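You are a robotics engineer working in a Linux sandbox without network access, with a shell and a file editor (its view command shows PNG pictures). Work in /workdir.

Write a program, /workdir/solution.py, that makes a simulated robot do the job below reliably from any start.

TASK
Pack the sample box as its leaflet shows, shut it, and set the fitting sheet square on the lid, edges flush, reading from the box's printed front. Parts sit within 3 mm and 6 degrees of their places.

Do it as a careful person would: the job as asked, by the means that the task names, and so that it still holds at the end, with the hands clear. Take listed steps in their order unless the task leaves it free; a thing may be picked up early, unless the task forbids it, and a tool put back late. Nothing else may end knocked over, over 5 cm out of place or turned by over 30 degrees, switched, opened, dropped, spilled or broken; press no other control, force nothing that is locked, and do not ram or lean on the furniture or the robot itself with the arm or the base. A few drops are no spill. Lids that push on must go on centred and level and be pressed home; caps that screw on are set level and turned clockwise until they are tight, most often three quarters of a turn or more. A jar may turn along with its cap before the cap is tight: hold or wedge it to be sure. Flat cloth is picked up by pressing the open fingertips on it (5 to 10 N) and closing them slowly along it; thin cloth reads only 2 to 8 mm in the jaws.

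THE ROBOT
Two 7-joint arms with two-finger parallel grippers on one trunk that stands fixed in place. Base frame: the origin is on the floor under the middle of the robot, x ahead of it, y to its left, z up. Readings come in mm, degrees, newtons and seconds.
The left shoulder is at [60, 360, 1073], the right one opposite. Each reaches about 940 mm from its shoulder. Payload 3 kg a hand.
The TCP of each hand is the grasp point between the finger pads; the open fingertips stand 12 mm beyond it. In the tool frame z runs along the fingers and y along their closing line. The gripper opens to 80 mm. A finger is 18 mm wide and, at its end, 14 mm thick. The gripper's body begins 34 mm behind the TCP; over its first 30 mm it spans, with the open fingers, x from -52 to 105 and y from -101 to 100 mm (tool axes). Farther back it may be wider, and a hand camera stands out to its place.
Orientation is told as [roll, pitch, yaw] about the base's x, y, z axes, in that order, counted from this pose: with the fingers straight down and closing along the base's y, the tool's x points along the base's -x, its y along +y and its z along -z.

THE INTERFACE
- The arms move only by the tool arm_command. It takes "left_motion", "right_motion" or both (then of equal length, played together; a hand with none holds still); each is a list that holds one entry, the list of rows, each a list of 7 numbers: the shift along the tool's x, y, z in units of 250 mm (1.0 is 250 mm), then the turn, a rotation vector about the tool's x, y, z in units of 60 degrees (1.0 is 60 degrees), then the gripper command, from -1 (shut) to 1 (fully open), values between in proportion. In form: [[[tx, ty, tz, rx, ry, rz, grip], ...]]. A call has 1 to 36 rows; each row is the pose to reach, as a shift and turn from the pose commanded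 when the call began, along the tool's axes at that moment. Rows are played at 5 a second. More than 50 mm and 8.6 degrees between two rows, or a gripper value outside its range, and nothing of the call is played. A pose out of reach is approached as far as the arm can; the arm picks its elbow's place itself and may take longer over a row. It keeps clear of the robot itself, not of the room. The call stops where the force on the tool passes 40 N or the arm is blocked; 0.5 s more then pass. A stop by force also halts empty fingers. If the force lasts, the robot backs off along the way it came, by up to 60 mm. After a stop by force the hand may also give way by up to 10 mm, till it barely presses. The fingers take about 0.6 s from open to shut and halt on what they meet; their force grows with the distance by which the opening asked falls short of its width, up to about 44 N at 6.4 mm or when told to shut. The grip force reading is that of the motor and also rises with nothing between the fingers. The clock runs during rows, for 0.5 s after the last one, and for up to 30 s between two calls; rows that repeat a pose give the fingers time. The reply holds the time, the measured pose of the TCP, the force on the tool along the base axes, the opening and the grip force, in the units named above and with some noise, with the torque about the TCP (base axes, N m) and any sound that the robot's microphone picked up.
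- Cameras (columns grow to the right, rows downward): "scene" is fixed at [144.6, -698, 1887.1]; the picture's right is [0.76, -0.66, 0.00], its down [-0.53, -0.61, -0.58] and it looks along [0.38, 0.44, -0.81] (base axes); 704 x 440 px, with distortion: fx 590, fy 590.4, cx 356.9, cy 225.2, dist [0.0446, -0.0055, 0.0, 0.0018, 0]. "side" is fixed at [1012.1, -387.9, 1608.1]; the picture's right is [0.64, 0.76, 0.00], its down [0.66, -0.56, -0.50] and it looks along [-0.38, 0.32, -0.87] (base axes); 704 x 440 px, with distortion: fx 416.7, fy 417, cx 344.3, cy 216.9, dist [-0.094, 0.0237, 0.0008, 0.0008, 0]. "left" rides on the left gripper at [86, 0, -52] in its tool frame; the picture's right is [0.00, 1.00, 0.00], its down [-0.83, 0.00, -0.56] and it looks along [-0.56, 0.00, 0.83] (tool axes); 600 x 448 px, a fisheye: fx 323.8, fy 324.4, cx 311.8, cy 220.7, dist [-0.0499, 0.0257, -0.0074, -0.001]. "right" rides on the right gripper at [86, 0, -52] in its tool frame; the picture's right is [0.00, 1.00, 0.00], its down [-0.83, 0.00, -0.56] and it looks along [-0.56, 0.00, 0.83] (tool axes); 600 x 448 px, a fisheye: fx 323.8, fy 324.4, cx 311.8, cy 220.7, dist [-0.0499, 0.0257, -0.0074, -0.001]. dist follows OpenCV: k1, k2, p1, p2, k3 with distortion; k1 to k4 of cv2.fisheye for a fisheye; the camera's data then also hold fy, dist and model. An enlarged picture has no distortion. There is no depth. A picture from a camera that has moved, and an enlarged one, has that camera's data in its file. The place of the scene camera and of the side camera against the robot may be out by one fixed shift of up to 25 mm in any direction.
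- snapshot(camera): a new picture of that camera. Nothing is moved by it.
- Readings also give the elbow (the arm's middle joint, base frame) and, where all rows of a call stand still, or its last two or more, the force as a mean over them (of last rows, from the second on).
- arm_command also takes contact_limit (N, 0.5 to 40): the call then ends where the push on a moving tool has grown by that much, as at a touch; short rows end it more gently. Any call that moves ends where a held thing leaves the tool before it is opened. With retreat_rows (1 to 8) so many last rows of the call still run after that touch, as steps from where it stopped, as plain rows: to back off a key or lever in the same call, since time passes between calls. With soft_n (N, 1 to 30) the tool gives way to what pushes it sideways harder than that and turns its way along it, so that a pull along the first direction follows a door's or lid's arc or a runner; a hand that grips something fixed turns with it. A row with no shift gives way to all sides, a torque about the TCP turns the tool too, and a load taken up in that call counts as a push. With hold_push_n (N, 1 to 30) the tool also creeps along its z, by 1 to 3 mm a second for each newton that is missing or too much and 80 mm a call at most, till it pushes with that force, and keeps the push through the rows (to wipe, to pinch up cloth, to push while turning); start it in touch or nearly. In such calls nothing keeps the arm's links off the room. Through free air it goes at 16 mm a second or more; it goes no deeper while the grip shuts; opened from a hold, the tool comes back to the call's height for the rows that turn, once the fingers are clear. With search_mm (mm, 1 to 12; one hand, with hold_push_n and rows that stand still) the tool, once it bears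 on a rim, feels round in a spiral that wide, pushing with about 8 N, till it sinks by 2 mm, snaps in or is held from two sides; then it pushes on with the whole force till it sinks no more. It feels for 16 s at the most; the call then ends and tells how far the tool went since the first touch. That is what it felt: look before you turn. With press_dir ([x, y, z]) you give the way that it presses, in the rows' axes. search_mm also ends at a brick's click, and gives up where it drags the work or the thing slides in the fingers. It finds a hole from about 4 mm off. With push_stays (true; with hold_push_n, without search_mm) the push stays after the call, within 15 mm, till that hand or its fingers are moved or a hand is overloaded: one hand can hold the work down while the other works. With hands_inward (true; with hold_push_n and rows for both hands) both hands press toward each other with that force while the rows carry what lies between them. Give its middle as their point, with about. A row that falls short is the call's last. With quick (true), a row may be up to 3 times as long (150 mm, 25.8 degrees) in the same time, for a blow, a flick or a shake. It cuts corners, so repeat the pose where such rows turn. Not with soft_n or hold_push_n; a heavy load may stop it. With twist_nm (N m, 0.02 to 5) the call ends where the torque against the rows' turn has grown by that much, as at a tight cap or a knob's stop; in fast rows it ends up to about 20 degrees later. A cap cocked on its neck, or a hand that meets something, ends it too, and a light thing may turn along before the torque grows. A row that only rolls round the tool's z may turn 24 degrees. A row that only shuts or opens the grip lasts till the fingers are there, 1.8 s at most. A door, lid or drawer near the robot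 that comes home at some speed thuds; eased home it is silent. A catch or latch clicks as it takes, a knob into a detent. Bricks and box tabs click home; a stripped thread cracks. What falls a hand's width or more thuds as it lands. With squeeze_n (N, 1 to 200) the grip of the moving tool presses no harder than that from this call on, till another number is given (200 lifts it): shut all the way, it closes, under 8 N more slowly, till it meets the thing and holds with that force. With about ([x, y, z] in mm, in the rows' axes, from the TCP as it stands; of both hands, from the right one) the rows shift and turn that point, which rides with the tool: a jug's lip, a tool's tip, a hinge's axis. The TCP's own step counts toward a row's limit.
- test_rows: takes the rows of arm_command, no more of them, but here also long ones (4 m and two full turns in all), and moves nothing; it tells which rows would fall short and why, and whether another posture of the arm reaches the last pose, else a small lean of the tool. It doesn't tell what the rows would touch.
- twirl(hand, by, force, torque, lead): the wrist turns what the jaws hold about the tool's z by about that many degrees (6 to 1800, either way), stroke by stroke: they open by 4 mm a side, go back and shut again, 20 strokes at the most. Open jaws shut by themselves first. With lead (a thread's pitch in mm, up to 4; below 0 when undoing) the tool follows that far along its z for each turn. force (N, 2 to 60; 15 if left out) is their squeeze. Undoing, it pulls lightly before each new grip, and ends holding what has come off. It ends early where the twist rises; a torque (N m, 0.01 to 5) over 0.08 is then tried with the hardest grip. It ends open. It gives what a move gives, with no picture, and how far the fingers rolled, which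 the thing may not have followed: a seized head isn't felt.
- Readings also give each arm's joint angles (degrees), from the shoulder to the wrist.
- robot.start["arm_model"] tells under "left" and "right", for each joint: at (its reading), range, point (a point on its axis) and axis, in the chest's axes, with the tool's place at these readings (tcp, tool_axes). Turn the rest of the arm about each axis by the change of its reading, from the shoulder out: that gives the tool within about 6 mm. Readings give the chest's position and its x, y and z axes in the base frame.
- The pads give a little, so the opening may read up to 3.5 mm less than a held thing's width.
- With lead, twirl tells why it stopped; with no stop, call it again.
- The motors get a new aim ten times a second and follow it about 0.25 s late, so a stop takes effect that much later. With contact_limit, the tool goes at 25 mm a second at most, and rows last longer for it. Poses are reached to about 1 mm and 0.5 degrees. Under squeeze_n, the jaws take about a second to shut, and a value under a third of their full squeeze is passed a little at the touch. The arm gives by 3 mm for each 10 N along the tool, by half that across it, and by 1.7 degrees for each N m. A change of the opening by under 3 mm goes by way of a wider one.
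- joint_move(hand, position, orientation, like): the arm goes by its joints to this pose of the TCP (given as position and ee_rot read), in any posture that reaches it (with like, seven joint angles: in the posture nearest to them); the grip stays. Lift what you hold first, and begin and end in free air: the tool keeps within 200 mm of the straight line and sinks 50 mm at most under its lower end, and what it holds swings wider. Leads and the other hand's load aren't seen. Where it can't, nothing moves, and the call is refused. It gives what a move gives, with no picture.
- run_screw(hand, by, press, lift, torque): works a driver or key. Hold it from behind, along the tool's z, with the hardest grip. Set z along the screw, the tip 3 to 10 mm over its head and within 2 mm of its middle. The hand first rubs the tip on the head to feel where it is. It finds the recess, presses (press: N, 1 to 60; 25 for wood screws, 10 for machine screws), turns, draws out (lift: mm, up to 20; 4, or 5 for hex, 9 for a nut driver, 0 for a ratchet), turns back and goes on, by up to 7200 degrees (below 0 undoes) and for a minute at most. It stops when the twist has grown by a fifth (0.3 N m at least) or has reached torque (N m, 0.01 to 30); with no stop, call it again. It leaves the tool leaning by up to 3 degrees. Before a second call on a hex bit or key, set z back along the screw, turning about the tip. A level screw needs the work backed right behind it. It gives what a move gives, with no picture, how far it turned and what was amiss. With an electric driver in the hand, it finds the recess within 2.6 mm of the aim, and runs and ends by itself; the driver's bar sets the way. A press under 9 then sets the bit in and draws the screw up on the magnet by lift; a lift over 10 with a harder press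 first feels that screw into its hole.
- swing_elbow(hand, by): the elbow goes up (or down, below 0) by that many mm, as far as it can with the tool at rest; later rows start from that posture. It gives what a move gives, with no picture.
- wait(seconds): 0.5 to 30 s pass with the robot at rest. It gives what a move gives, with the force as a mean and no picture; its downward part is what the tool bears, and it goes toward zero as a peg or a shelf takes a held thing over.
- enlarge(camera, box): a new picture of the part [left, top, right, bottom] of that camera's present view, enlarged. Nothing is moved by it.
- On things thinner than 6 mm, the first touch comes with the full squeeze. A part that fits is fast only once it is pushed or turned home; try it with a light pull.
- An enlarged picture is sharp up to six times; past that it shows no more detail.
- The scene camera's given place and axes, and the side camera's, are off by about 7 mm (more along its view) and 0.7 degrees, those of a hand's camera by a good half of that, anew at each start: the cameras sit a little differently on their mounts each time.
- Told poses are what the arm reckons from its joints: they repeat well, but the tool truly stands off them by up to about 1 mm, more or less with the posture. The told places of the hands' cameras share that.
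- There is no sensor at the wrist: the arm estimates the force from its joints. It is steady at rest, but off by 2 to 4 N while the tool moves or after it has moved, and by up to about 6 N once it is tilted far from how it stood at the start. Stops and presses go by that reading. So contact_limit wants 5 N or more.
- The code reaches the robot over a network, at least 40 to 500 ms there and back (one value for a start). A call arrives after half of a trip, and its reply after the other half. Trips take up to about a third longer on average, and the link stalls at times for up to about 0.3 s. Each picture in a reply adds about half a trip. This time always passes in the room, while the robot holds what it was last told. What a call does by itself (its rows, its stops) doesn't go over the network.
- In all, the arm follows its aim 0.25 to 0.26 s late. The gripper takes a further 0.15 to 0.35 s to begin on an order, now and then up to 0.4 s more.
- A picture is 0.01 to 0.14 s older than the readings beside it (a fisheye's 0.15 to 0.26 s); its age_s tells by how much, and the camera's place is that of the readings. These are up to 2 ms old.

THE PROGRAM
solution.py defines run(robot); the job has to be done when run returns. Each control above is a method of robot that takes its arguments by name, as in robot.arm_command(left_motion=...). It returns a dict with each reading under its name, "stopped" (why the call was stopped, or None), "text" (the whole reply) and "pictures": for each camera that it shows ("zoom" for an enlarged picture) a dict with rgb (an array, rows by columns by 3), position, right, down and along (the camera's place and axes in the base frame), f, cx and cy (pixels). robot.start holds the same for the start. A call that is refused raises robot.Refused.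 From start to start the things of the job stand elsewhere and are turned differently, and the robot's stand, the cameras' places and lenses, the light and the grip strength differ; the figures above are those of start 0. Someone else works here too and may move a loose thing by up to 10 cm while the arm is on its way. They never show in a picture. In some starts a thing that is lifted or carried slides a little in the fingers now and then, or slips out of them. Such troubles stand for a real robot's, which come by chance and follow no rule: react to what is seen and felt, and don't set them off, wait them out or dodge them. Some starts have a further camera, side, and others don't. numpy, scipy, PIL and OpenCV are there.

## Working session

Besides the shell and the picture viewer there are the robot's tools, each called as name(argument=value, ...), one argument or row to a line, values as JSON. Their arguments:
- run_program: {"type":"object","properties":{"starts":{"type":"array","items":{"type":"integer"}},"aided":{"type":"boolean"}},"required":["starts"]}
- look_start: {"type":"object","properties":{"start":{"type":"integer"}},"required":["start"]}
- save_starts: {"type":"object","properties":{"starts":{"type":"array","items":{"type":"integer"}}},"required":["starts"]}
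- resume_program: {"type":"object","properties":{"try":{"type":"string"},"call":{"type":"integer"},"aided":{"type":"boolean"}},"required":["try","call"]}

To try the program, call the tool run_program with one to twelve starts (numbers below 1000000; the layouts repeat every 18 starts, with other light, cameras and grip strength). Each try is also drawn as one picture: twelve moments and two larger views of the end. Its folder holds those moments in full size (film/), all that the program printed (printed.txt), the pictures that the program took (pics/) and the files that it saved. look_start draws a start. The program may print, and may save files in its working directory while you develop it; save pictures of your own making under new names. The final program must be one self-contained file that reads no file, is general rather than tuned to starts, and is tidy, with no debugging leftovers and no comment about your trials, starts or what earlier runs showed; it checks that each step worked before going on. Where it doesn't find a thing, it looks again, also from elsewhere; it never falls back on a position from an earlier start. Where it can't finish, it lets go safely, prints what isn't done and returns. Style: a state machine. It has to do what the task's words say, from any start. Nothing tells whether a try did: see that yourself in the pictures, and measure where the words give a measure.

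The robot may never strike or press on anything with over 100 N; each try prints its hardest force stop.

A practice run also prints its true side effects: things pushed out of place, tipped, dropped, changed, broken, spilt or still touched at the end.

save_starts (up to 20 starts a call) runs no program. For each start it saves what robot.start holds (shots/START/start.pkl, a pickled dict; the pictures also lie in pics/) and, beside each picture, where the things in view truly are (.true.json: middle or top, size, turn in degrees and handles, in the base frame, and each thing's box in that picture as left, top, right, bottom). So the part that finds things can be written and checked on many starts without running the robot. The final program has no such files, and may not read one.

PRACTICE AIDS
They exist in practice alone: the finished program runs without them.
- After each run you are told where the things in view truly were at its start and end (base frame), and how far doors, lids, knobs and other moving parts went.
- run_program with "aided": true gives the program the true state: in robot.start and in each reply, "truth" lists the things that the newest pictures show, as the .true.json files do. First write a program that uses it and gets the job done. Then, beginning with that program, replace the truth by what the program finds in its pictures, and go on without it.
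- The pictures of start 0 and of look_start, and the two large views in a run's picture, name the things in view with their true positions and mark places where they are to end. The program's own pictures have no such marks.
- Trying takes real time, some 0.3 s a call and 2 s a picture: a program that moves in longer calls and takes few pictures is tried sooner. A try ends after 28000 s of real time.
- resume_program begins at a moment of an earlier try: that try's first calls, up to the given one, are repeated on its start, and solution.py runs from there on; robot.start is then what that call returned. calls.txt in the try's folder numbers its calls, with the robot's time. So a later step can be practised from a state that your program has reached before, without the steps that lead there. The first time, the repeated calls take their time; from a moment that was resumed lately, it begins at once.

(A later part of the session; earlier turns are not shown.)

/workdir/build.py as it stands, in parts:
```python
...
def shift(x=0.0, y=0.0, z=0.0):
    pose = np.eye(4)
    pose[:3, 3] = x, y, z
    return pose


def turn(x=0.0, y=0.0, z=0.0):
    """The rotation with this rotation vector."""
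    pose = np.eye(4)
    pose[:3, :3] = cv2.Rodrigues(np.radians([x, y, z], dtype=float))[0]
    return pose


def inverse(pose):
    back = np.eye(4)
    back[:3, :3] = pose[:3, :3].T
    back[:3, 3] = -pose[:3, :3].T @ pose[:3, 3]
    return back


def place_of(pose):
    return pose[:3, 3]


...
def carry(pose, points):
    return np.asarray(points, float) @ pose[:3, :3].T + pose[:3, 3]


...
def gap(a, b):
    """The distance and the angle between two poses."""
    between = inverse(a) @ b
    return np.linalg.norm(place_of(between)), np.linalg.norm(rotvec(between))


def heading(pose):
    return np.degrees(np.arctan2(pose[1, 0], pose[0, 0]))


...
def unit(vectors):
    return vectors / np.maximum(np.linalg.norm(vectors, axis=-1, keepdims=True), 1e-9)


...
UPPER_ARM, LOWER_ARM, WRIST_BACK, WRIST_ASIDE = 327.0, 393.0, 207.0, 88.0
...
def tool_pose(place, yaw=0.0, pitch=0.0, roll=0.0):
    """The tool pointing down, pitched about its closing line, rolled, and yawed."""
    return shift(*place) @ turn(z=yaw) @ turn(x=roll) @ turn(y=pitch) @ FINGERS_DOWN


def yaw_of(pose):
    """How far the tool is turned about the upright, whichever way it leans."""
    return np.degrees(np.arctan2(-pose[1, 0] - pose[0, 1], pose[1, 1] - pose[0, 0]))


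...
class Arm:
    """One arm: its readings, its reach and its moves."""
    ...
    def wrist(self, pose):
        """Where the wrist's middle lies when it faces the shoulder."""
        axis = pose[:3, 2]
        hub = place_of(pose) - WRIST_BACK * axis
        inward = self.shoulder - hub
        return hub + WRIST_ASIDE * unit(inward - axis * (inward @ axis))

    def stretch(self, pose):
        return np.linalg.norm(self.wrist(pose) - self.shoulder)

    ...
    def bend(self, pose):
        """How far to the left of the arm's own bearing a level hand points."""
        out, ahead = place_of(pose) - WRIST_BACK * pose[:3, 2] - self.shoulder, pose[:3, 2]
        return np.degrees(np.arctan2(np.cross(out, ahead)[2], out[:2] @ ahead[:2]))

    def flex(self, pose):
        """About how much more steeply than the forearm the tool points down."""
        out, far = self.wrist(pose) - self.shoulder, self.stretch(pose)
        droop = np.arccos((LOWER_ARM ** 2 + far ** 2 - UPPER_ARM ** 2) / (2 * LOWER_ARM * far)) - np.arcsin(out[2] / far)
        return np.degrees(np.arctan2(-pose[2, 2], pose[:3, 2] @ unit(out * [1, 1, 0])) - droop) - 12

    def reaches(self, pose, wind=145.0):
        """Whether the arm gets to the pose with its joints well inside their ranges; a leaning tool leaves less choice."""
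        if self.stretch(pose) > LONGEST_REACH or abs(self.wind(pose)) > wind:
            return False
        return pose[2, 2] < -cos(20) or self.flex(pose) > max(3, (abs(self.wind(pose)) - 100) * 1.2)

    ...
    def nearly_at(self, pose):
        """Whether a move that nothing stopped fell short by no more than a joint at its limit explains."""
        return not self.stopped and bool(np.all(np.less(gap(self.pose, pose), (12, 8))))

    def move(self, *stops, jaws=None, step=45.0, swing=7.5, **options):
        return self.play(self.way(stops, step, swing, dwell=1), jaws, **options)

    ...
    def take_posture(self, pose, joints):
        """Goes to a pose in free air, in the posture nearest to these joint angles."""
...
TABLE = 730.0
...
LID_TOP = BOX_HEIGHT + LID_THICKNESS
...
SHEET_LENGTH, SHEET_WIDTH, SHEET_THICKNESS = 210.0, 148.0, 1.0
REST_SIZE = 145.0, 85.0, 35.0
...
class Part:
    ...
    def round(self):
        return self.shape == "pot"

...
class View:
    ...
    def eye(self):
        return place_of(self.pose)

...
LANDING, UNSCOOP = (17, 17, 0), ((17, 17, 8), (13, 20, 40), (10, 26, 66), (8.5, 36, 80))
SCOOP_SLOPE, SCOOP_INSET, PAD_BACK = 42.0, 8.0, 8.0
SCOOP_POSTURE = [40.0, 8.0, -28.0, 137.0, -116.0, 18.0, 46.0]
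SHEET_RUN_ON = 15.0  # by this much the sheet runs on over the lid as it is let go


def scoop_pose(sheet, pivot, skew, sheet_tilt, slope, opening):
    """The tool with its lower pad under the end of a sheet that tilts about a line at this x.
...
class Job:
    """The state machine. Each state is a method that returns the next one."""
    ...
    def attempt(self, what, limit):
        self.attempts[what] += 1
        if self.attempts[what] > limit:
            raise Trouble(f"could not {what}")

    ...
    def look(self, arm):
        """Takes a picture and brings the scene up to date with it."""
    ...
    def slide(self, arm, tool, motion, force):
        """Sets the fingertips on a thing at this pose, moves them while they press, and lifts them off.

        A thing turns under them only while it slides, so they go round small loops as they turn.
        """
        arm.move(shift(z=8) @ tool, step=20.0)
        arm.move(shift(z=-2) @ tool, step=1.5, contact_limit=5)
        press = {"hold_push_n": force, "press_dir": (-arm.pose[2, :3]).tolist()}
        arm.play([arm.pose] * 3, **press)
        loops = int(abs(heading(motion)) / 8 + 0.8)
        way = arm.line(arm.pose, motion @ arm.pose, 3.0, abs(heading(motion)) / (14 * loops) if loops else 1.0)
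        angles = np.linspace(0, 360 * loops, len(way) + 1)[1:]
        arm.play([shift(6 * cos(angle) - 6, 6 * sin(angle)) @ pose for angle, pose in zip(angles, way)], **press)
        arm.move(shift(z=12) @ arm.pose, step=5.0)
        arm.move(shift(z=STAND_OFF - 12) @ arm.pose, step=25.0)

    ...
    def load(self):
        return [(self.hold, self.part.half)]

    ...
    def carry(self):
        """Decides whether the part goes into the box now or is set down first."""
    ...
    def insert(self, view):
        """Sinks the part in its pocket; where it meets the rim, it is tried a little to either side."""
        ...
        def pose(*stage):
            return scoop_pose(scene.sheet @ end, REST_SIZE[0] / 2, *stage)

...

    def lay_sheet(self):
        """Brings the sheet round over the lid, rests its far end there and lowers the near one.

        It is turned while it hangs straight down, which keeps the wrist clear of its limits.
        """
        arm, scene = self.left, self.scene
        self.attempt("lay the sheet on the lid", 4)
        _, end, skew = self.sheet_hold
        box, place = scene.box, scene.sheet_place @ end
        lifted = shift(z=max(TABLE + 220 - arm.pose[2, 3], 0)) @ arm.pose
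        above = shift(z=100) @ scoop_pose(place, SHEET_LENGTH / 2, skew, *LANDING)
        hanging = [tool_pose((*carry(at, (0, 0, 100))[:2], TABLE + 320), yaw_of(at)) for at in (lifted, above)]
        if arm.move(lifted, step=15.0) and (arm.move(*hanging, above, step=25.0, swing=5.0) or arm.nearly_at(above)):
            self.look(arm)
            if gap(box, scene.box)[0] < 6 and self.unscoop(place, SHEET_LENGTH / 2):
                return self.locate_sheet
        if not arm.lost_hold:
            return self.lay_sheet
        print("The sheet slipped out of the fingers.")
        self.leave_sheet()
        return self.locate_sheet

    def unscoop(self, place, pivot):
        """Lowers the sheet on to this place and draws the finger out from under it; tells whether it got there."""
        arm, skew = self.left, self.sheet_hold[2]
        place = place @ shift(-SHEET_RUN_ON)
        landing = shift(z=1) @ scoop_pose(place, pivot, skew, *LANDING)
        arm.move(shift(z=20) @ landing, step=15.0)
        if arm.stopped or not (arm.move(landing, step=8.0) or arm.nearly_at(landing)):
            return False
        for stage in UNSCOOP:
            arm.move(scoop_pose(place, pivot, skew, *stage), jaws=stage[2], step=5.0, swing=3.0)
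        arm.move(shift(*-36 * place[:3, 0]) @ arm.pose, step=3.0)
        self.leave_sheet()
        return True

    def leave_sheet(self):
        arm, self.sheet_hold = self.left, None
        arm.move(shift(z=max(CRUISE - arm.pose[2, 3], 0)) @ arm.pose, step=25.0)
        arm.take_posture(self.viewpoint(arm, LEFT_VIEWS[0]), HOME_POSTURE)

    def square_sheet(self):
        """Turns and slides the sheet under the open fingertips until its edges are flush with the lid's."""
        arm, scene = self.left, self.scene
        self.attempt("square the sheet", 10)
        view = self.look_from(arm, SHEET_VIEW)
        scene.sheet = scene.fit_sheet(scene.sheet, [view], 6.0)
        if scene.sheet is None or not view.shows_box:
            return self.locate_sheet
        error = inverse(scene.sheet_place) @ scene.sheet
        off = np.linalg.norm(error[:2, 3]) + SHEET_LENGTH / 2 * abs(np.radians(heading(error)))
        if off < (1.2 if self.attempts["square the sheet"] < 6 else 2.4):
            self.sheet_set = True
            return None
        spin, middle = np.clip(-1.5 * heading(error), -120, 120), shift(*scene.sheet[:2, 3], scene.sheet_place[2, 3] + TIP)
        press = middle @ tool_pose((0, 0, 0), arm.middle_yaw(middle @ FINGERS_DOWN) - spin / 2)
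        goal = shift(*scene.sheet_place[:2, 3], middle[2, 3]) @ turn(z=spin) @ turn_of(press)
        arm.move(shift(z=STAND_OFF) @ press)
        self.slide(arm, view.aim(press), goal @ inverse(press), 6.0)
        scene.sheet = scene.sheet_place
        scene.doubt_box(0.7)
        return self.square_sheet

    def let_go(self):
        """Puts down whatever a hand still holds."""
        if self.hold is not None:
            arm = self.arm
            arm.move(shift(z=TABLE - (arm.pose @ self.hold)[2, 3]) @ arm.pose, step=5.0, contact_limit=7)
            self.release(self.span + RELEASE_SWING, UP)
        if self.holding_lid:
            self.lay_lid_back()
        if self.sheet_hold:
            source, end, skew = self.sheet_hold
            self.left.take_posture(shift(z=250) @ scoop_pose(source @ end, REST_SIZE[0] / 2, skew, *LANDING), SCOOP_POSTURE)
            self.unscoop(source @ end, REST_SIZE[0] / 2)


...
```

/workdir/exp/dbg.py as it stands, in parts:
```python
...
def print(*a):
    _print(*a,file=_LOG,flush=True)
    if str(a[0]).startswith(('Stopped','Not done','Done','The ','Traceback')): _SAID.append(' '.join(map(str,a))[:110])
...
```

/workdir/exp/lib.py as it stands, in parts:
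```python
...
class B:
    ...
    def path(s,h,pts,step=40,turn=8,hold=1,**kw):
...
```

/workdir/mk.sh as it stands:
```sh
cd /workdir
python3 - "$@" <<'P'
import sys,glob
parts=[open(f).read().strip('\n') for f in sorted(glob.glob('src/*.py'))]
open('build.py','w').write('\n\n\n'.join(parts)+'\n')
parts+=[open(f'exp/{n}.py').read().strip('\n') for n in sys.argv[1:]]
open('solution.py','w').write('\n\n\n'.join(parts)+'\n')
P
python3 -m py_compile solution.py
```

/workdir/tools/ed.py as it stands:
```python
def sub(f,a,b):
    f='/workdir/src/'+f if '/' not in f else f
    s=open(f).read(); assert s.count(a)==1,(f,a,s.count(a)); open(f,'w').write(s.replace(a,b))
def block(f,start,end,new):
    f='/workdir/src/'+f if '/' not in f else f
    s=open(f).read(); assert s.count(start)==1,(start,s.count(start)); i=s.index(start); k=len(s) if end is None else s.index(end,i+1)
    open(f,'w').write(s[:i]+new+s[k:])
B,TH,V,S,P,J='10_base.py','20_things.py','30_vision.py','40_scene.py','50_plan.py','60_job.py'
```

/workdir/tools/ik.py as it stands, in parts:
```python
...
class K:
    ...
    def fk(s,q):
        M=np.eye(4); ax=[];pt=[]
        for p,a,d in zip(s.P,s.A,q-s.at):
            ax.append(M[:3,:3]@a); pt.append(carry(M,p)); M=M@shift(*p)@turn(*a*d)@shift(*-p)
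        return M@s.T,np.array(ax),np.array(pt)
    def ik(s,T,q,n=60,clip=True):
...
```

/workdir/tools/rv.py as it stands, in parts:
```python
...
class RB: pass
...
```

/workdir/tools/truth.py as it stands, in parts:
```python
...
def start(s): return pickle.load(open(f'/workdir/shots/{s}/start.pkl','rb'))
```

```bash
cd /workdir; cat > tools/t_lay3.py <<'E'
import sys; sys.path.insert(0,'/workdir/tools')
from ik import *
k=K('left'); rg=np.random.default_rng(0)
rb=RB(); rb.start=pickle.load(open(f'/workdir/shots/0/start.pkl','rb')); arm=Arm(rb,'left')
def centred(T,q):
    "IK that keeps j5 near 0"
    best=None
    for _ in range(6):
        r=k.ik(T,np.array(q)+rg.normal(0,8,7),clip=False)
        if r is not None:
            m=min(99-r[1],r[6]+209)-abs(r[4])/10
            if abs(r[4])<50 and (best is None or m>best[0]): best=(m,r)
    return best and best[1]
D=[]
for _ in range(60):
    box=shift(rg.uniform(520,740),rg.uniform(-170,160),TABLE)@turn(z=rg.uniform(-14,14)); skew=rg.uniform(-20,24)
    place=box@shift(z=LID_TOP+1)@turn(z=-90)@shift(-SHEET_RUN_ON); T=scoop_pose(place,SHEET_LENGTH/2,skew,*LANDING)
    q=centred(T,[-55,85,68,125,0,15,-195])
    if q is None: print('none',box[:2,3].round(),round(skew),round(arm.stretch(T)));continue
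    far=arm.stretch(T); droop=np.degrees(np.arccos((LOWER_ARM**2+far**2-UPPER_ARM**2)/(2*LOWER_ARM*far)))
    D.append([arm.bend(T),droop,far,*q])
D=np.array(D); A=np.c_[D[:,:2],np.ones(len(D))]; c=np.linalg.lstsq(A,D[:,8],rcond=None)[0]; print(c,(A@c-D[:,8]).std())
A=np.c_[D[:,:1],np.ones(len(D))]; c=np.linalg.lstsq(A,D[:,8],rcond=None)[0]; print(c,(A@c-D[:,8]).std())
print(D[np.argsort(D[:,8])][::3].round())
E
python3 tools/t_lay3.py; for s in 18 23 24 25 26 21; do grep " J " runs/038_start$s/log.txt | sed -n '3p;5p;9p' | cut -c1-60 | tr '\n' ' '; echo; done
```

```text
[ -1.08  -1.08 -21.84] 0.5812402111266742
[ -1.36 -84.96] 7.737484088535796
[[ -41.   42.  489.  -42.   96.   72.  122.   -2.  -23. -192.]
 [ -50.   36.  549.  -28.   92.   72.  108.    2.   -6. -190.]
 [ -68.   49.  399.  -66.   87.   67.  140.   -2.   -2. -196.]
 [ -67.   44.  457.  -70.   89.   69.  128.   -3.    3. -195.]
 [ -65.   38.  529.  -43.   88.   71.  112.    5.    8. -193.]
 [ -67.   33.  573.  -33.   88.   70.  101.    5.   15. -193.]
 [ -83.   47.  421.  -61.   84.   67.  136.   -4.   16. -193.]
 [ -74.   37.  537.  -48.   87.   70.  111.    2.   18. -196.]
 [ -85.   46.  442.  -74.   87.   68.  131.   -9.   21. -197.]
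 [ -80.   38.  533.  -35.   84.   69.  111.    5.   24. -193.]
 [ -84.   35.  560.  -42.   83.   68.  105.    6.   32. -194.]
 [ -90.   34.  567.  -49.   85.   69.  103.   -0.   39. -194.]
 [ -94.   37.  540.  -61.   86.   69.  110.   -4.   40. -196.]
 [ -98.   38.  532.  -64.   85.   69.  112.   -5.   44. -197.]
 [-103.   40.  505.  -70.   81.   68.  118.   -4.   46. -198.]
 [-102.   36.  554.  -61.   84.   68.  107.   -4.   50. -196.]
 [ -95.   25.  637.  -37.   83.   64.   82.    7.   55. -195.]
 [-100.   23.  648.  -37.   86.   67.   78.    1.   61. -195.]
 [-109.   26.  630.  -45.   84.   66.   85.   -1.   67. -194.]
 [-117.   18.  677.  -35.   86.   64.   67.   -0.   84. -196.]]
  #64 J [ -41.   60.   69.  114.   38.   31. -209.] [627.  2   #67 J [ -45.   83.   69.  113.    6.   25. -197.] [627.  4   #71 J [ -35.   65.   62.  114.    4.   20. -183.] [627.  2 
  #64 J [ -37.   67.   76.  119.   39.   13. -208.] [593. -3   #67 J [ -40.   86.   70.  118.    8.   10. -198.] [592. -2   #71 J [ -26.   64.   62.  117.   11.    8. -182.] [592. -3 
  #64 J [ -42.   60.   71.  116.   39.   28. -209.] [621.  2   #67 J [ -45.   83.   69.  114.    6.   22. -197.] [622.  3   #71 J [ -34.   64.   62.  115.    5.   18. -182.] [622.  2 
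  #64 J [ -47.   77.   81.  133.   26.   -4. -204.] [563.  -   #67 J [ -48.   90.   69.  131.   -3.   -5. -192.] [563.  1   #71 J [ -33.   63.   63.  129.    7.   -6. -176.] [566.  - 
  #64 J [ -48.   67.   77.  124.   37.   14. -208.] [612.  4   #67 J [ -50.   85.   70.  123.    7.   11. -197.] [610.  5   #71 J [ -38.   64.   63.  122.    5.    8. -180.] [612.  4 
  #64 J [ -54.   72.   80.  133.   30.    7. -207.] [572.  4   #67 J [ -54.   87.   69.  131.   -4.    6. -193.] [572.  5   #71 J [ -41.   64.   64.  130.    1.    2. -178.] [574.  4 
```

```bash
cd /workdir; python3 - <<'E'
import sys; sys.path.insert(0,'/workdir/tools')
from ed import *
block(B,"    def flex(self, pose):","    def reaches(",'''    def droop(self, pose):
        """The angle between the forearm and the line from the shoulder to the wrist."""
        far = self.stretch(pose)
        return np.degrees(np.arccos(min((LOWER_ARM ** 2 + far ** 2 - UPPER_ARM ** 2) / (2 * LOWER_ARM * far), 1)))

    def flex(self, pose):
        """About how much more steeply than the forearm the tool points down."""
        out = unit(self.wrist(pose) - self.shoulder)
        return np.degrees(np.arctan2(-pose[2, 2], pose[:3, 2] @ unit(out * [1, 1, 0])) + np.arcsin(out[2])) - self.droop(pose) - 12

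''')
block(J,"    def lay_sheet(self):","    def unscoop(",'''    def lay_sheet(self):
        """Brings the sheet round over the lid and lays it there, a little askew where the wrist bends no farther."""
        arm, scene = self.left, self.scene
        self.attempt("lay the sheet on the lid", 4)
        box, (_, end, skew) = scene.box, self.sheet_hold
        for askew in range(0, 30, 2):
            place = scene.sheet_place @ end @ turn(z=-askew)
            landing = scoop_pose(place, SHEET_LENGTH / 2, skew, *LANDING)
            if arm.bend(landing) + arm.droop(landing) < 0:
                break
        if self.swing_sheet(shift(z=100) @ landing, LANDING_POSTURE):
            self.look(arm)
            if gap(box, scene.box)[0] < 6 and self.unscoop(place, SHEET_LENGTH / 2):
                return self.locate_sheet
        if not arm.lost_hold:
            return self.lay_sheet
        print("The sheet slipped out of the fingers.")
        self.leave_sheet()
        return self.locate_sheet

    def swing_sheet(self, goal, posture):
        """Takes the sheet to a pose in free air. It is turned while it hangs, which keeps the wrist clear of its limits."""
        arm = self.left
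        arm.move(shift(z=max(TABLE + 220 - arm.pose[2, 3], 0)) @ arm.pose, step=15.0)
        hanging = [tool_pose((*carry(at, (0, 0, 100))[:2], TABLE + 320), yaw_of(at)) for at in (arm.pose, goal)]
        if not arm.stopped:
            arm.move(*hanging, step=25.0, swing=5.0)
        if not arm.stopped and arm.take_posture(shift(z=100) @ goal, posture):
            arm.move(goal, step=25.0)
        return arm.nearly_at(goal)

''')
sub(J,"""            self.left.take_posture(shift(z=250) @ scoop_pose(source @ end, REST_SIZE[0] / 2, skew, *LANDING), SCOOP_POSTURE)
            self.unscoop(source @ end, REST_SIZE[0] / 2)
""","""            if self.swing_sheet(shift(z=130) @ scoop_pose(source @ end, REST_SIZE[0] / 2, skew, *LANDING), SCOOP_POSTURE):
                self.unscoop(source @ end, REST_SIZE[0] / 2)
""")
sub(J,"SCOOP_POSTURE = [40.0, 8.0, -28.0, 137.0, -116.0, 18.0, 46.0]\n","SCOOP_POSTURE = [40.0, 8.0, -28.0, 137.0, -116.0, 18.0, 46.0]\nLANDING_POSTURE = [-55.0, 65.0, 85.0, 125.0, 0.0, 15.0, -175.0]\n")
E
cat > exp/back.py <<'E'
_uns=Job.unscoop
Job.unscoop=lambda j,place,pivot: _uns(j,place,pivot) if pivot<100 else False
_att=Job.attempt
Job.attempt=lambda j,what,n: _att(j,what,1 if what.startswith('lay the') else n)
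E
sh mk.sh dbg sheet
```

```text
(no output)
```

run_program(
  starts=[10,28,32,17],
  aided=true,
)

```text
start 10: the program ran to its end; ended at 240 s after 137 calls; force stops 0; side effects: none; picture: runs/040_start10/film.png
truly, at the start (base frame, mm): white sample box middle [596.0, -53.0, 759.0], turned -79.0 degrees; sample rail middle [791.0, -312.0, 740.0], turned -91.0 degrees; large show block middle [691.0, -271.0, 743.0], turned -142.0 degrees; medium show block middle [866.0, -290.0, 741.0], turned -96.0 degrees; small show block middle [597.0, -349.0, 740.0], turned 125.0 degrees; yellow grease pot middle [477.0, -316.0, 744.0], turned -56.0 degrees; white cap pot middle [744.0, -357.0, 743.0], turned -140.0 degrees; orange seal pack middle [585.0, -265.0, 742.0], turned -101.0 degrees; fitting sheet middle [615.0, 190.0, 765.0], turned -17.0 degrees; blue camera head middle [572.0, -438.0, 779.0], turned -90.0 degrees; sample box lid middle [739.0, -25.0, 827.0], turned to 150.0 degrees (shut 0.0, open 150.0); sheet rest middle [615.0, 190.0, 747.0], turned -101.0 degrees; green magnet head middle [634.0, -438.0, 781.0], turned -90.0 degrees; red probe head middle [696.0, -438.0, 775.0], turned -90.0 degrees; tool block middle [665.0, -438.0, 763.0], turned -90.0 degrees; dock post middle [645.0, -528.0, 775.0], turned -94.0 degrees
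truly, at the end (base frame, mm): white sample box middle [594.0, -62.0, 759.0], turned -80.0 degrees; sample rail middle [791.0, -312.0, 740.0], turned -91.0 degrees; large show block middle [691.0, -271.0, 743.0], turned -142.0 degrees; medium show block middle [866.0, -290.0, 741.0], turned -96.0 degrees; small show block middle [597.0, -349.0, 740.0], turned 125.0 degrees; yellow grease pot middle [477.0, -316.0, 744.0], turned -56.0 degrees; white cap pot middle [744.0, -357.0, 743.0], turned -140.0 degrees; orange seal pack middle [585.0, -265.0, 742.0], turned -101.0 degrees; fitting sheet middle [594.0, -63.0, 791.0], turned -80.0 degrees; blue camera head middle [572.0, -438.0, 779.0], turned -90.0 degrees; green magnet head middle [634.0, -438.0, 781.0], turned -90.0 degrees; red probe head middle [696.0, -438.0, 775.0], turned -90.0 degrees; dock post middle [645.0, -528.0, 775.0], turned -94.0 degrees; tool block middle [665.0, -438.0, 763.0], turned -90.0 degrees
truly, parts that move: sample box lid turns from 0 (shut) to 150 (open) degrees: 150 at the start, -0 to 150 on the way, -0 at the end
Not done: pack the rail, pack the small block, pack the medium block, pack the large block, pack the white pot

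start 28: the program ran to its end; ended at 238 s after 133 calls; force stops 0; side effects: none; picture: runs/040_start28/film.png
truly, at the start (base frame, mm): white sample box middle [596.0, -53.0, 759.0], turned -79.0 degrees; sample rail middle [791.0, -312.0, 740.0], turned -91.0 degrees; large show block middle [691.0, -271.0, 743.0], turned -142.0 degrees; medium show block middle [866.0, -290.0, 741.0], turned -96.0 degrees; small show block middle [597.0, -349.0, 740.0], turned 125.0 degrees; yellow grease pot middle [477.0, -316.0, 744.0], turned -56.0 degrees; white cap pot middle [744.0, -357.0, 743.0], turned -140.0 degrees; orange seal pack middle [585.0, -265.0, 742.0], turned -101.0 degrees; fitting sheet middle [615.0, 190.0, 765.0], turned -17.0 degrees; sample box lid middle [739.0, -25.0, 827.0], turned to 150.0 degrees (shut 0.0, open 150.0); sheet rest middle [615.0, 190.0, 747.0], turned -101.0 degrees; blue camera head middle [572.0, -438.0, 779.0], turned -90.0 degrees; green magnet head middle [634.0, -438.0, 781.0], turned -90.0 degrees; red probe head middle [696.0, -438.0, 775.0], turned -90.0 degrees; tool block middle [665.0, -438.0, 763.0], turned -90.0 degrees; dock post middle [645.0, -528.0, 775.0], turned -94.0 degrees
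truly, at the end (base frame, mm): white sample box middle [595.0, -63.0, 759.0], turned -80.0 degrees; sample rail middle [791.0, -312.0, 740.0], turned -91.0 degrees; large show block middle [691.0, -271.0, 743.0], turned -142.0 degrees; medium show block middle [866.0, -290.0, 741.0], turned -96.0 degrees; small show block middle [597.0, -349.0, 740.0], turned 125.0 degrees; yellow grease pot middle [477.0, -316.0, 744.0], turned -56.0 degrees; white cap pot middle [744.0, -357.0, 743.0], turned -140.0 degrees; orange seal pack middle [585.0, -265.0, 742.0], turned -101.0 degrees; fitting sheet middle [596.0, -64.0, 791.0], turned -80.0 degrees; blue camera head middle [572.0, -438.0, 779.0], turned -90.0 degrees; green magnet head middle [634.0, -438.0, 781.0], turned -90.0 degrees; red probe head middle [696.0, -438.0, 775.0], turned -90.0 degrees; dock post middle [645.0, -528.0, 775.0], turned -94.0 degrees; tool block middle [665.0, -438.0, 763.0], turned -90.0 degrees
truly, parts that move: sample box lid turns from 0 (shut) to 150 (open) degrees: 150 at the start, -0 to 150 on the way, -0 at the end
Not done: pack the rail, pack the small block, pack the medium block, pack the large block, pack the white pot

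start 32: the program ran to its end; ended at 253 s after 139 calls; force stops 0; side effects: sb sheet broken; picture: runs/040_start32/film.png
truly, at the start (base frame, mm): white sample box middle [584.0, -34.0, 759.0], turned -88.0 degrees; sample rail middle [782.0, -248.0, 740.0], turned -90.0 degrees; large show block middle [812.0, -92.0, 743.0], turned -71.0 degrees; medium show block middle [564.0, -302.0, 741.0], turned 44.0 degrees; small show block middle [731.0, -247.0, 740.0], turned -43.0 degrees; yellow grease pot middle [723.0, -158.0, 744.0], turned -150.0 degrees; white cap pot middle [522.0, -233.0, 743.0], turned 65.0 degrees; orange seal pack middle [649.0, -242.0, 742.0], turned 27.0 degrees; fitting sheet middle [610.0, 192.0, 765.0], turned -14.0 degrees; green magnet head middle [634.0, -438.0, 781.0], turned -90.0 degrees; blue camera head middle [572.0, -438.0, 779.0], turned -90.0 degrees; red probe head middle [696.0, -438.0, 775.0], turned -90.0 degrees; sheet rest middle [610.0, 192.0, 747.0], turned -98.0 degrees; tool block middle [665.0, -438.0, 763.0], turned -90.0 degrees; yellow nozzle head middle [758.0, -438.0, 776.0], turned -90.0 degrees; dock post middle [645.0, -528.0, 775.0], turned -94.0 degrees
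truly, at the end (base frame, mm): white sample box middle [585.0, -76.0, 759.0], turned -94.0 degrees; sample rail middle [782.0, -248.0, 740.0], turned -90.0 degrees; large show block middle [812.0, -92.0, 743.0], turned -71.0 degrees; medium show block middle [564.0, -302.0, 741.0], turned 44.0 degrees; small show block middle [731.0, -247.0, 740.0], turned -43.0 degrees; yellow grease pot middle [723.0, -158.0, 744.0], turned -150.0 degrees; white cap pot middle [522.0, -233.0, 743.0], turned 65.0 degrees; orange seal pack middle [649.0, -242.0, 742.0], turned 27.0 degrees; fitting sheet middle [586.0, -77.0, 791.0], turned -93.0 degrees; blue camera head middle [572.0, -438.0, 779.0], turned -90.0 degrees; green magnet head middle [634.0, -438.0, 781.0], turned -90.0 degrees; red probe head middle [696.0, -438.0, 775.0], turned -90.0 degrees; dock post middle [645.0, -528.0, 775.0], turned -94.0 degrees; tool block middle [665.0, -438.0, 763.0], turned -90.0 degrees
truly, parts that move: sample box lid turns from 0 (shut) to 150 (open) degrees: 150 at the start, -0 to 150 on the way, -0 at the end
Not done: pack the rail, pack the small block, pack the medium block, pack the large block, pack the white pot

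start 17: the program ran to its end; ended at 207 s after 114 calls; force stops 0; side effects: none; picture: runs/040_start17/film.png
truly, at the start (base frame, mm): white sample box middle [611.0, 85.0, 759.0], turned -88.0 degrees; sample rail middle [787.0, 6.0, 740.0], turned 20.0 degrees; large show block middle [486.0, 14.0, 743.0], turned 82.0 degrees; medium show block middle [718.0, -114.0, 741.0], turned -32.0 degrees; small show block middle [621.0, -136.0, 740.0], turned 39.0 degrees; yellow grease pot middle [490.0, -92.0, 744.0], turned -91.0 degrees; white cap pot middle [497.0, -195.0, 743.0], turned -63.0 degrees; orange seal pack middle [564.0, -86.0, 742.0], turned -89.0 degrees; fitting sheet middle [716.0, 315.0, 765.0], turned 4.0 degrees; blue camera head middle [572.0, -288.0, 779.0], turned -90.0 degrees; green magnet head middle [634.0, -288.0, 781.0], turned -90.0 degrees; red probe head middle [696.0, -288.0, 775.0], turned -90.0 degrees; tool block middle [665.0, -288.0, 763.0], turned -90.0 degrees; dock post middle [645.0, -378.0, 775.0], turned -94.0 degrees; yellow nozzle head middle [758.0, -288.0, 776.0], turned -90.0 degrees; dock post middle [745.0, -378.0, 775.0], turned -85.0 degrees
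truly, at the end (base frame, mm): white sample box middle [611.0, 80.0, 759.0], turned -89.0 degrees; sample rail middle [787.0, 6.0, 740.0], turned 20.0 degrees; large show block middle [486.0, 14.0, 743.0], turned 82.0 degrees; medium show block middle [718.0, -114.0, 741.0], turned -32.0 degrees; small show block middle [621.0, -136.0, 740.0], turned 39.0 degrees; yellow grease pot middle [490.0, -92.0, 744.0], turned -91.0 degrees; white cap pot middle [497.0, -195.0, 743.0], turned -63.0 degrees; orange seal pack middle [564.0, -86.0, 742.0], turned -89.0 degrees; fitting sheet middle [612.0, 80.0, 791.0], turned -89.0 degrees; blue camera head middle [572.0, -288.0, 779.0], turned -90.0 degrees; green magnet head middle [634.0, -288.0, 781.0], turned -90.0 degrees; dock post middle [645.0, -378.0, 775.0], turned -94.0 degrees; red probe head middle [696.0, -288.0, 775.0], turned -90.0 degrees; dock beam middle [560.0, -598.0, 747.0], turned -90.0 degrees; tool block middle [665.0, -288.0, 763.0], turned -90.0 degrees; beam rest middle [560.0, -598.0, 736.0], turned -90.0 degrees
truly, parts that move: sample box lid turns from 0 (shut) to 150 (open) degrees: 150 at the start, -0 to 150 on the way, -0 at the end
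Not done: pack the rail, pack the small block, pack the medium block, pack the large block, pack the white pot
```

```bash
cd /workdir; sed -n '/scoop_sheet/,$p' runs/040_start32/log.txt | grep -v "no box" | cut -c1-200; echo; sed -n '/lay_sheet/,$p' runs/040_start10/log.txt | grep -v "no box\|STOP\|short left \[[0-9]\.[0-9 ]* 0\." | cut -c1-120; ls runs/040_start32/film
```

```text
#44 t=94 scoop_sheet 
   posture left [36.1, -3.0, -18.9, 147.7, -127.7, 18.6, 51.5]
   v049 sheet [-232.6    32.08  -26.59] [ 0.    0.   75.33]
   grip 0.0
#61 t=121 lay_sheet 
  #62 J [  45.   -2.  -19.  152. -141.   46.   65.] [529. 194. 950.] yaw -92 lean 71 elbow [ 127.  331. 1391.]
  #63 J [  47.   23.  -11.   90.    4.   67. -132.] [ 591.  -53. 1050.] yaw -168 lean 0 elbow [ 207.  225. 1331.]
  #64 J [  47.   23.  -11.   90.    5.   67. -133.] [ 592.  -52. 1049.] yaw -168 lean 0 elbow [ 208.  225. 1331.]
   posture left [-57.7, 67.9, 85.4, 141.2, -12.1, -7.8, -159.1]
  #66 J [ -53.   78.   73.  139.  -20.  -12. -166.] [563.  39. 947.] yaw -168 lean 74 elbow [ 312.  564. 1114.]
#67 t=139 lay_sheet 
  #68 J [ -53.   78.   74.  139.  -20.  -12. -166.] [563.  39. 949.] yaw -168 lean 74 elbow [ 312.  564. 1115.]
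  #69 J [   7.   35.   45.   82.  -25.   73. -119.] [ 593.  -88. 1050.] yaw -172 lean 0 elbow [ 282.  275. 1297.]
   posture left [-52.0, 69.6, 85.8, 135.3, -5.4, -2.8, -166.4]
  #71 J [ -48.   80.   75.  134.  -13.   -6. -173.] [573.   6. 947.] yaw -172 lean 74 elbow [ 328.  543. 1107.]
  #73 J [ -49.   89.   69.  131.  -11.   -6. -184.] [573.  22. 867.] yaw -172 lean 74 elbow [ 325.  549. 1051.]
  #74 J [ -49.   92.   68.  130.  -13.   -5. -186.] [574.  21. 848.] yaw -173 lean 74 elbow [ 324.  548. 1034.]
  #75 J [ -49.   91.   68.  130.  -13.   -6. -185.] [574.  20. 850.] yaw -172 lean 74 elbow [ 326.  546. 1038.]
  #76 J [ -47.   86.   68.  130.  -11.   -6. -182.] [574.  18. 852.] yaw -172 lean 71 elbow [ 333.  539. 1063.]
  #77 J [ -42.   77.   66.  130.   -7.   -8. -177.] [575.  13. 852.] yaw -170 lean 64 elbow [ 345.  515. 1110.]
  #78 J [ -34.   64.   62.  128.   -2.   -7. -170.] [577.   6. 848.] yaw -170 lean 54 elbow [ 350.  466. 1179.]
  #79 J [ -40.   64.   63.  131.   -4.   -5. -170.] [579.  42. 848.] yaw -170 lean 54 elbow [ 337.  496. 1180.]
   posture left [32.4, 33.9, 3.5, 81.9, 12.8, 81.3, 38.2]
#81 t=171 locate_sheet 
   v085 sheet [3.12 4.46 0.01] [  -0.     -0.   -179.08]
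#85 t=174 square_sheet 
   v087 sheet [2.68 3.99 0.01] [0.  0.  0.9]
  #90 STOP in row 7 (left hand): the force on the tool changed by as much as w
  #90 short left [2.46 0.24] joints [32.2, 44.9, 8.6, 93.5, -9.2, 42.1, -39.0] F [0.0, -0.6, 0.8] w 80.0
#94 t=188 square_sheet 
   v097 sheet [ 1.    1.01 -0.21] [0.   0.   0.41]
  #100 STOP in row 8 (left hand): the force on the tool changed by as much as w
  #100 short left [2.41 0.4 ] joints [30.4, 44.6, 10.7, 94.2, -11.5, 42.4, -38.2] F [-0.1, -0.8, 0.2] w 80.0
#104 t=202 square_sheet 
   v107 sheet [ 0.26  0.47 -0.22] [0.   0.   0.44]
#114 t=217 square_sheet 
   v117 sheet [ 0.35  0.65 -0.3 ] [0.   0.   0.38]
#124 t=231 square_sheet 
   v127 sheet [ 0.46  0.73 -0.25] [0.   0.   0.33]
#134 t=246 square_sheet 
   v137 sheet [ 0.63  0.49 -0.2 ] [0.  0.  0.3]
Not done: pack the rail, pack the small block, pack the medium block, pack the large block, pack the white pot, pack the orange pack, pack the yellow pot
calls 139 time 252.9 cpu 17

#65 t=118 lay_sheet 
  #66 J [  36.   -1.  -11.  152. -143.   46.   65.] [532. 193. 950.] yaw -95 lean 71 elbow [ 129.  328. 1391.]
  #67 J [  40.   27.   -3.   84.    2.   69. -126.] [ 605.  -68. 1050.] yaw -163 lean 0 elbow [ 228.  223. 1317.]
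   posture left [-52.0, 65.4, 85.8, 140.8, -1.0, -17.6, -165.6]
  #69 J [ -47.   77.   74.  139.  -11.  -22. -171.] [569.  21. 947.] yaw -163 lean 74 elbow [ 331.  536. 1122.]
  #71 J [ -49.   88.   67.  136.  -14.  -20. -181.] [568.  36. 868.] yaw -163 lean 74 elbow [ 325.  549. 1050.]
  #72 J [ -49.   91.   66.  135.  -17.  -20. -182.] [567.  36. 849.] yaw -163 lean 74 elbow [ 324.  548. 1031.]
  #73 J [ -49.   90.   66.  134.  -16.  -20. -181.] [568.  35. 850.] yaw -163 lean 74 elbow [ 325.  547. 1037.]
  #74 J [ -46.   86.   66.  135.  -13.  -22. -179.] [569.  33. 851.] yaw -162 lean 71 elbow [ 335.  536. 1062.]
  #75 J [ -42.   76.   65.  134.   -6.  -22. -174.] [571.  29. 852.] yaw -161 lean 64 elbow [ 346.  513. 1113.]
  #76 J [ -33.   63.   62.  133.    4.  -20. -168.] [574.  21. 847.] yaw -160 lean 54 elbow [ 350.  461. 1184.]
  #77 J [ -39.   62.   62.  136.    1.  -18. -168.] [572.  57. 848.] yaw -160 lean 54 elbow [ 337.  492. 1186.]
   posture left [40.9, 31.3, -9.6, 86.9, 22.8, 77.6, 43.6]
#79 t=154 locate_sheet 
   v083 sheet [ 2.75 -0.41 -0.03] [  0.     0.   173.75]
#83 t=157 square_sheet 
   v085 sheet [ 2.56 -0.59  0.14] [ 0.    0.   -6.11]
#92 t=174 square_sheet 
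   v095 sheet [ 1.29  0.27 -0.07] [ 0.    0.   -2.49]
#102 t=190 square_sheet 
   v105 sheet [-1.    0.65 -0.16] [ 0.    0.   -1.03]
#112 t=204 square_sheet 
   v115 sheet [-0.14  0.66 -0.09] [ 0.   0.  -0.9]
#122 t=218 square_sheet 
   v125 sheet [ 0.39  0.66 -0.1 ] [ 0.    0.   -0.68]
#132 t=233 square_sheet 
   v135 sheet [0.11 0.21 0.3 ] [ 0.   0.  -0.5]
Not done: pack the rail, pack the small block, pack the medium block, pack the large block, pack the white pot, pack the
calls 137 time 240.2 cpu 17
00_0s.png
01_18s.png
02_30s.png
03_59s.png
04_84s.png
05_98s.png
06_118s.png
07_139s.png
08_165s.png
09_195s.png
10_217s.png
11_253s.png
```

View /workdir/runs/040_start32/film.png

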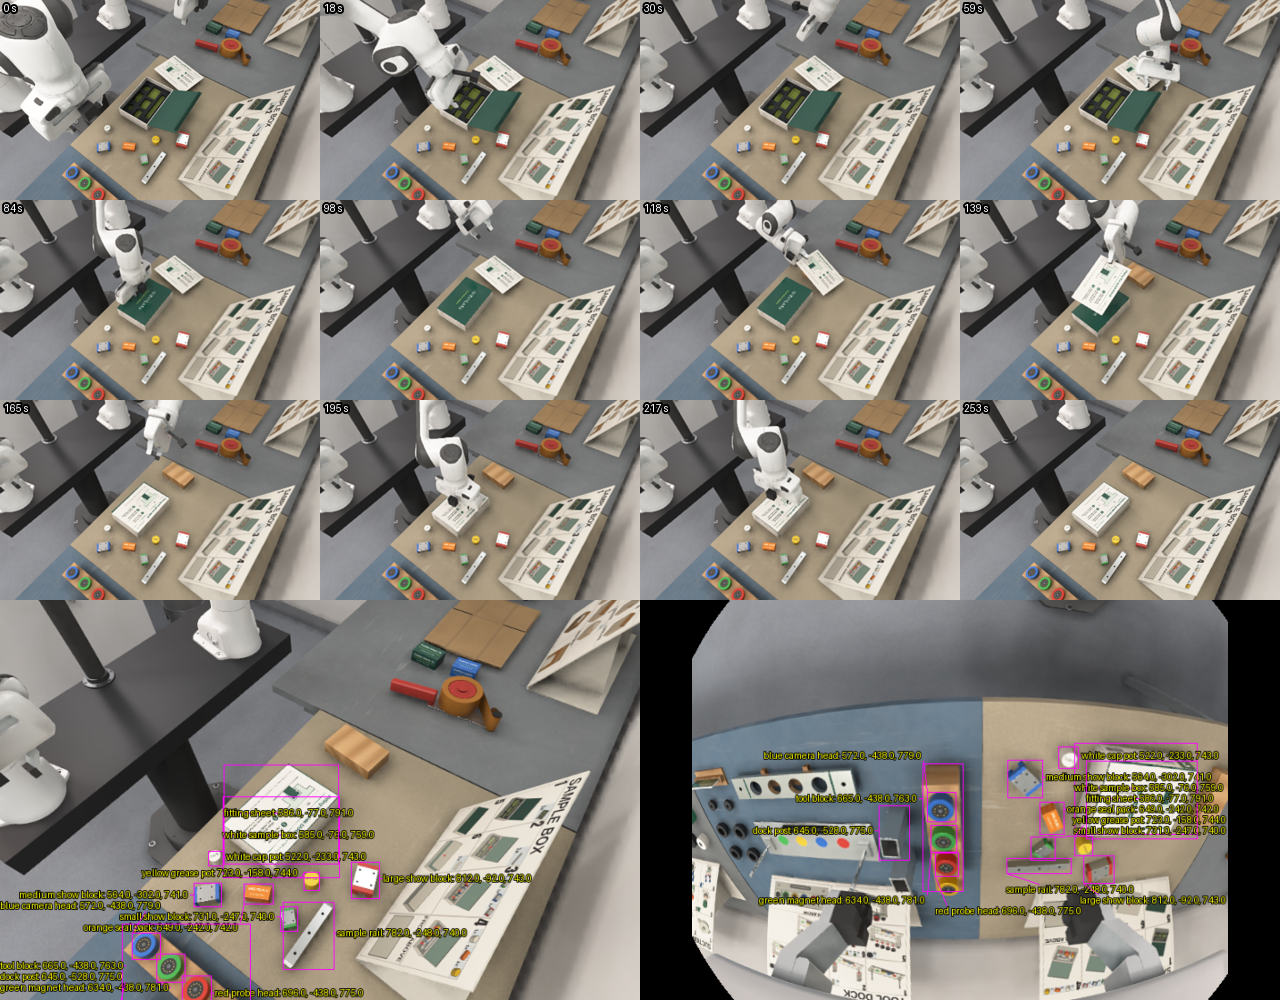

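```bash
cd /workdir; python3 - <<'E'
import sys; sys.path.insert(0,'/workdir/tools')
from ik import *
k=K('left')
skew=15
sheet=np.eye(4); T=scoop_pose(sheet,0,skew,0,0,0)   # level grip
corners=carry(inverse(T),[[x,y,0] for x in(-105,105) for y in(-74,74)])
for a,b in (([47,23,-11,90,5,67,-133],[-57.7,67.9,85.4,141.2,-12.1,-7.8,-159.1]),([40,27,-3,84,2,69,-126],[-52.0,65.4,85.8,140.8,-1.0,-17.6,-165.6]),([7,35,45,82,-25,73,-119],[-52.0,69.6,85.8,135.3,-5.4,-2.8,-166.4])):
    for s in np.linspace(0,1,8):
        M=k.fk(np.array(a)*(1-s)+np.array(b)*s)[0]; c=carry(M,corners); print(place_of(M).round(),c[c[:,2].argmin()].round(),end=' | ')
    print()
E
```

```text
[ 591.  -54. 1055.] [629. -49. 843.] | [600. -21. 934.] [621. -20. 720.] | [582.   5. 838.] [586. -12. 624.] | [551.  12. 783.] [542. -38. 574.] | [525.   1. 778.] [518. -92. 585.] | [521. -12. 826.] [ 532. -151.  662.] | [539.  -6. 920.] [ 587. -179.  803.] | [ 563.   40. 1047.] [ 658. -144.  990.] | 
[ 608.  -64. 1050.] [644. -55. 838.] | [613. -47. 942.] [634. -56. 728.] | [598. -34. 861.] [606. -72. 650.] | [573. -32. 818.] [ 577. -106.  617.] | [553. -38. 819.] [ 565. -152.  638.] | [548. -41. 863.] [ 582. -190.  713.] | [556. -25. 944.] [ 626. -197.  836.] | [ 568.   21. 1048.] [ 534. -170.  991.] | 
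[ 589.  -92. 1053.] [628. -89. 842.] | [588. -90. 994.] [ 606. -123.  783.] | [580. -87. 956.] [ 584. -159.  754.] | [572. -83. 941.] [ 571. -194.  757.] | [566. -75. 946.] [ 572. -221.  789.] | [566. -59. 969.] [ 588. -232.  843.] | [ 569.  -33. 1004.] [ 617. -221.  914.] | [ 573.    6. 1048.] [ 652. -185.  992.] | 
```

```bash
cd /workdir; python3 - <<'E'
import sys; sys.path.insert(0,'/workdir/tools')
from ed import *
sub(J,"LANDING_POSTURE = [-55.0, 65.0, 85.0, 125.0, 0.0, 15.0, -175.0]\n","")
sub(J,"""        for askew in range(0, 30, 2):
""","""        for askew in range(0, 46, 2):
""")
sub(J,"""arm.droop(landing) < 0:
                break
        if self.swing_sheet(shift(z=100) @ landing, LANDING_POSTURE):""","""arm.droop(landing) < -14 * self.attempts["lay the sheet on the lid"]:
                break
        if self.swing_sheet(shift(z=100) @ landing):""")
block(J,"    def swing_sheet(self","    def unscoop(",'''    def swing_sheet(self, goal):
        """Takes the sheet to a pose in free air. It is turned while it hangs, which keeps the wrist clear of its limits."""
        arm = self.left
        arm.move(shift(z=max(TABLE + 220 - arm.pose[2, 3], 0)) @ arm.pose, step=15.0)
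        hanging = [tool_pose((*carry(at, (0, 0, 100))[:2], TABLE + 330), yaw_of(at)) for at in (arm.pose, goal)]
        if not arm.stopped:
            arm.move(*hanging, goal, step=25.0, swing=5.0)
        return arm.nearly_at(goal)

''')
sub(J,"skew, *LANDING), SCOOP_POSTURE):","skew, *LANDING)):")
sub(J,"loops = int(abs(heading(motion)) / 8 + 0.8)","loops = int(abs(heading(motion)) / 8 + 0.9)")
sub(J,"np.clip(-1.5 * heading(error), -120, 120)","np.clip(-2 * heading(error), -120, 120)")
sub(J,"if off < (1.2 if self.attempts[\"square the sheet\"] < 6 else 2.4):","if off < (1.4 if self.attempts[\"square the sheet\"] < 8 else 2.4):")
sub(J,'self.attempt("square the sheet", 10)','self.attempt("square the sheet", 12)')
E
sh mk.sh dbg sheet
```

```text
(no output)
```

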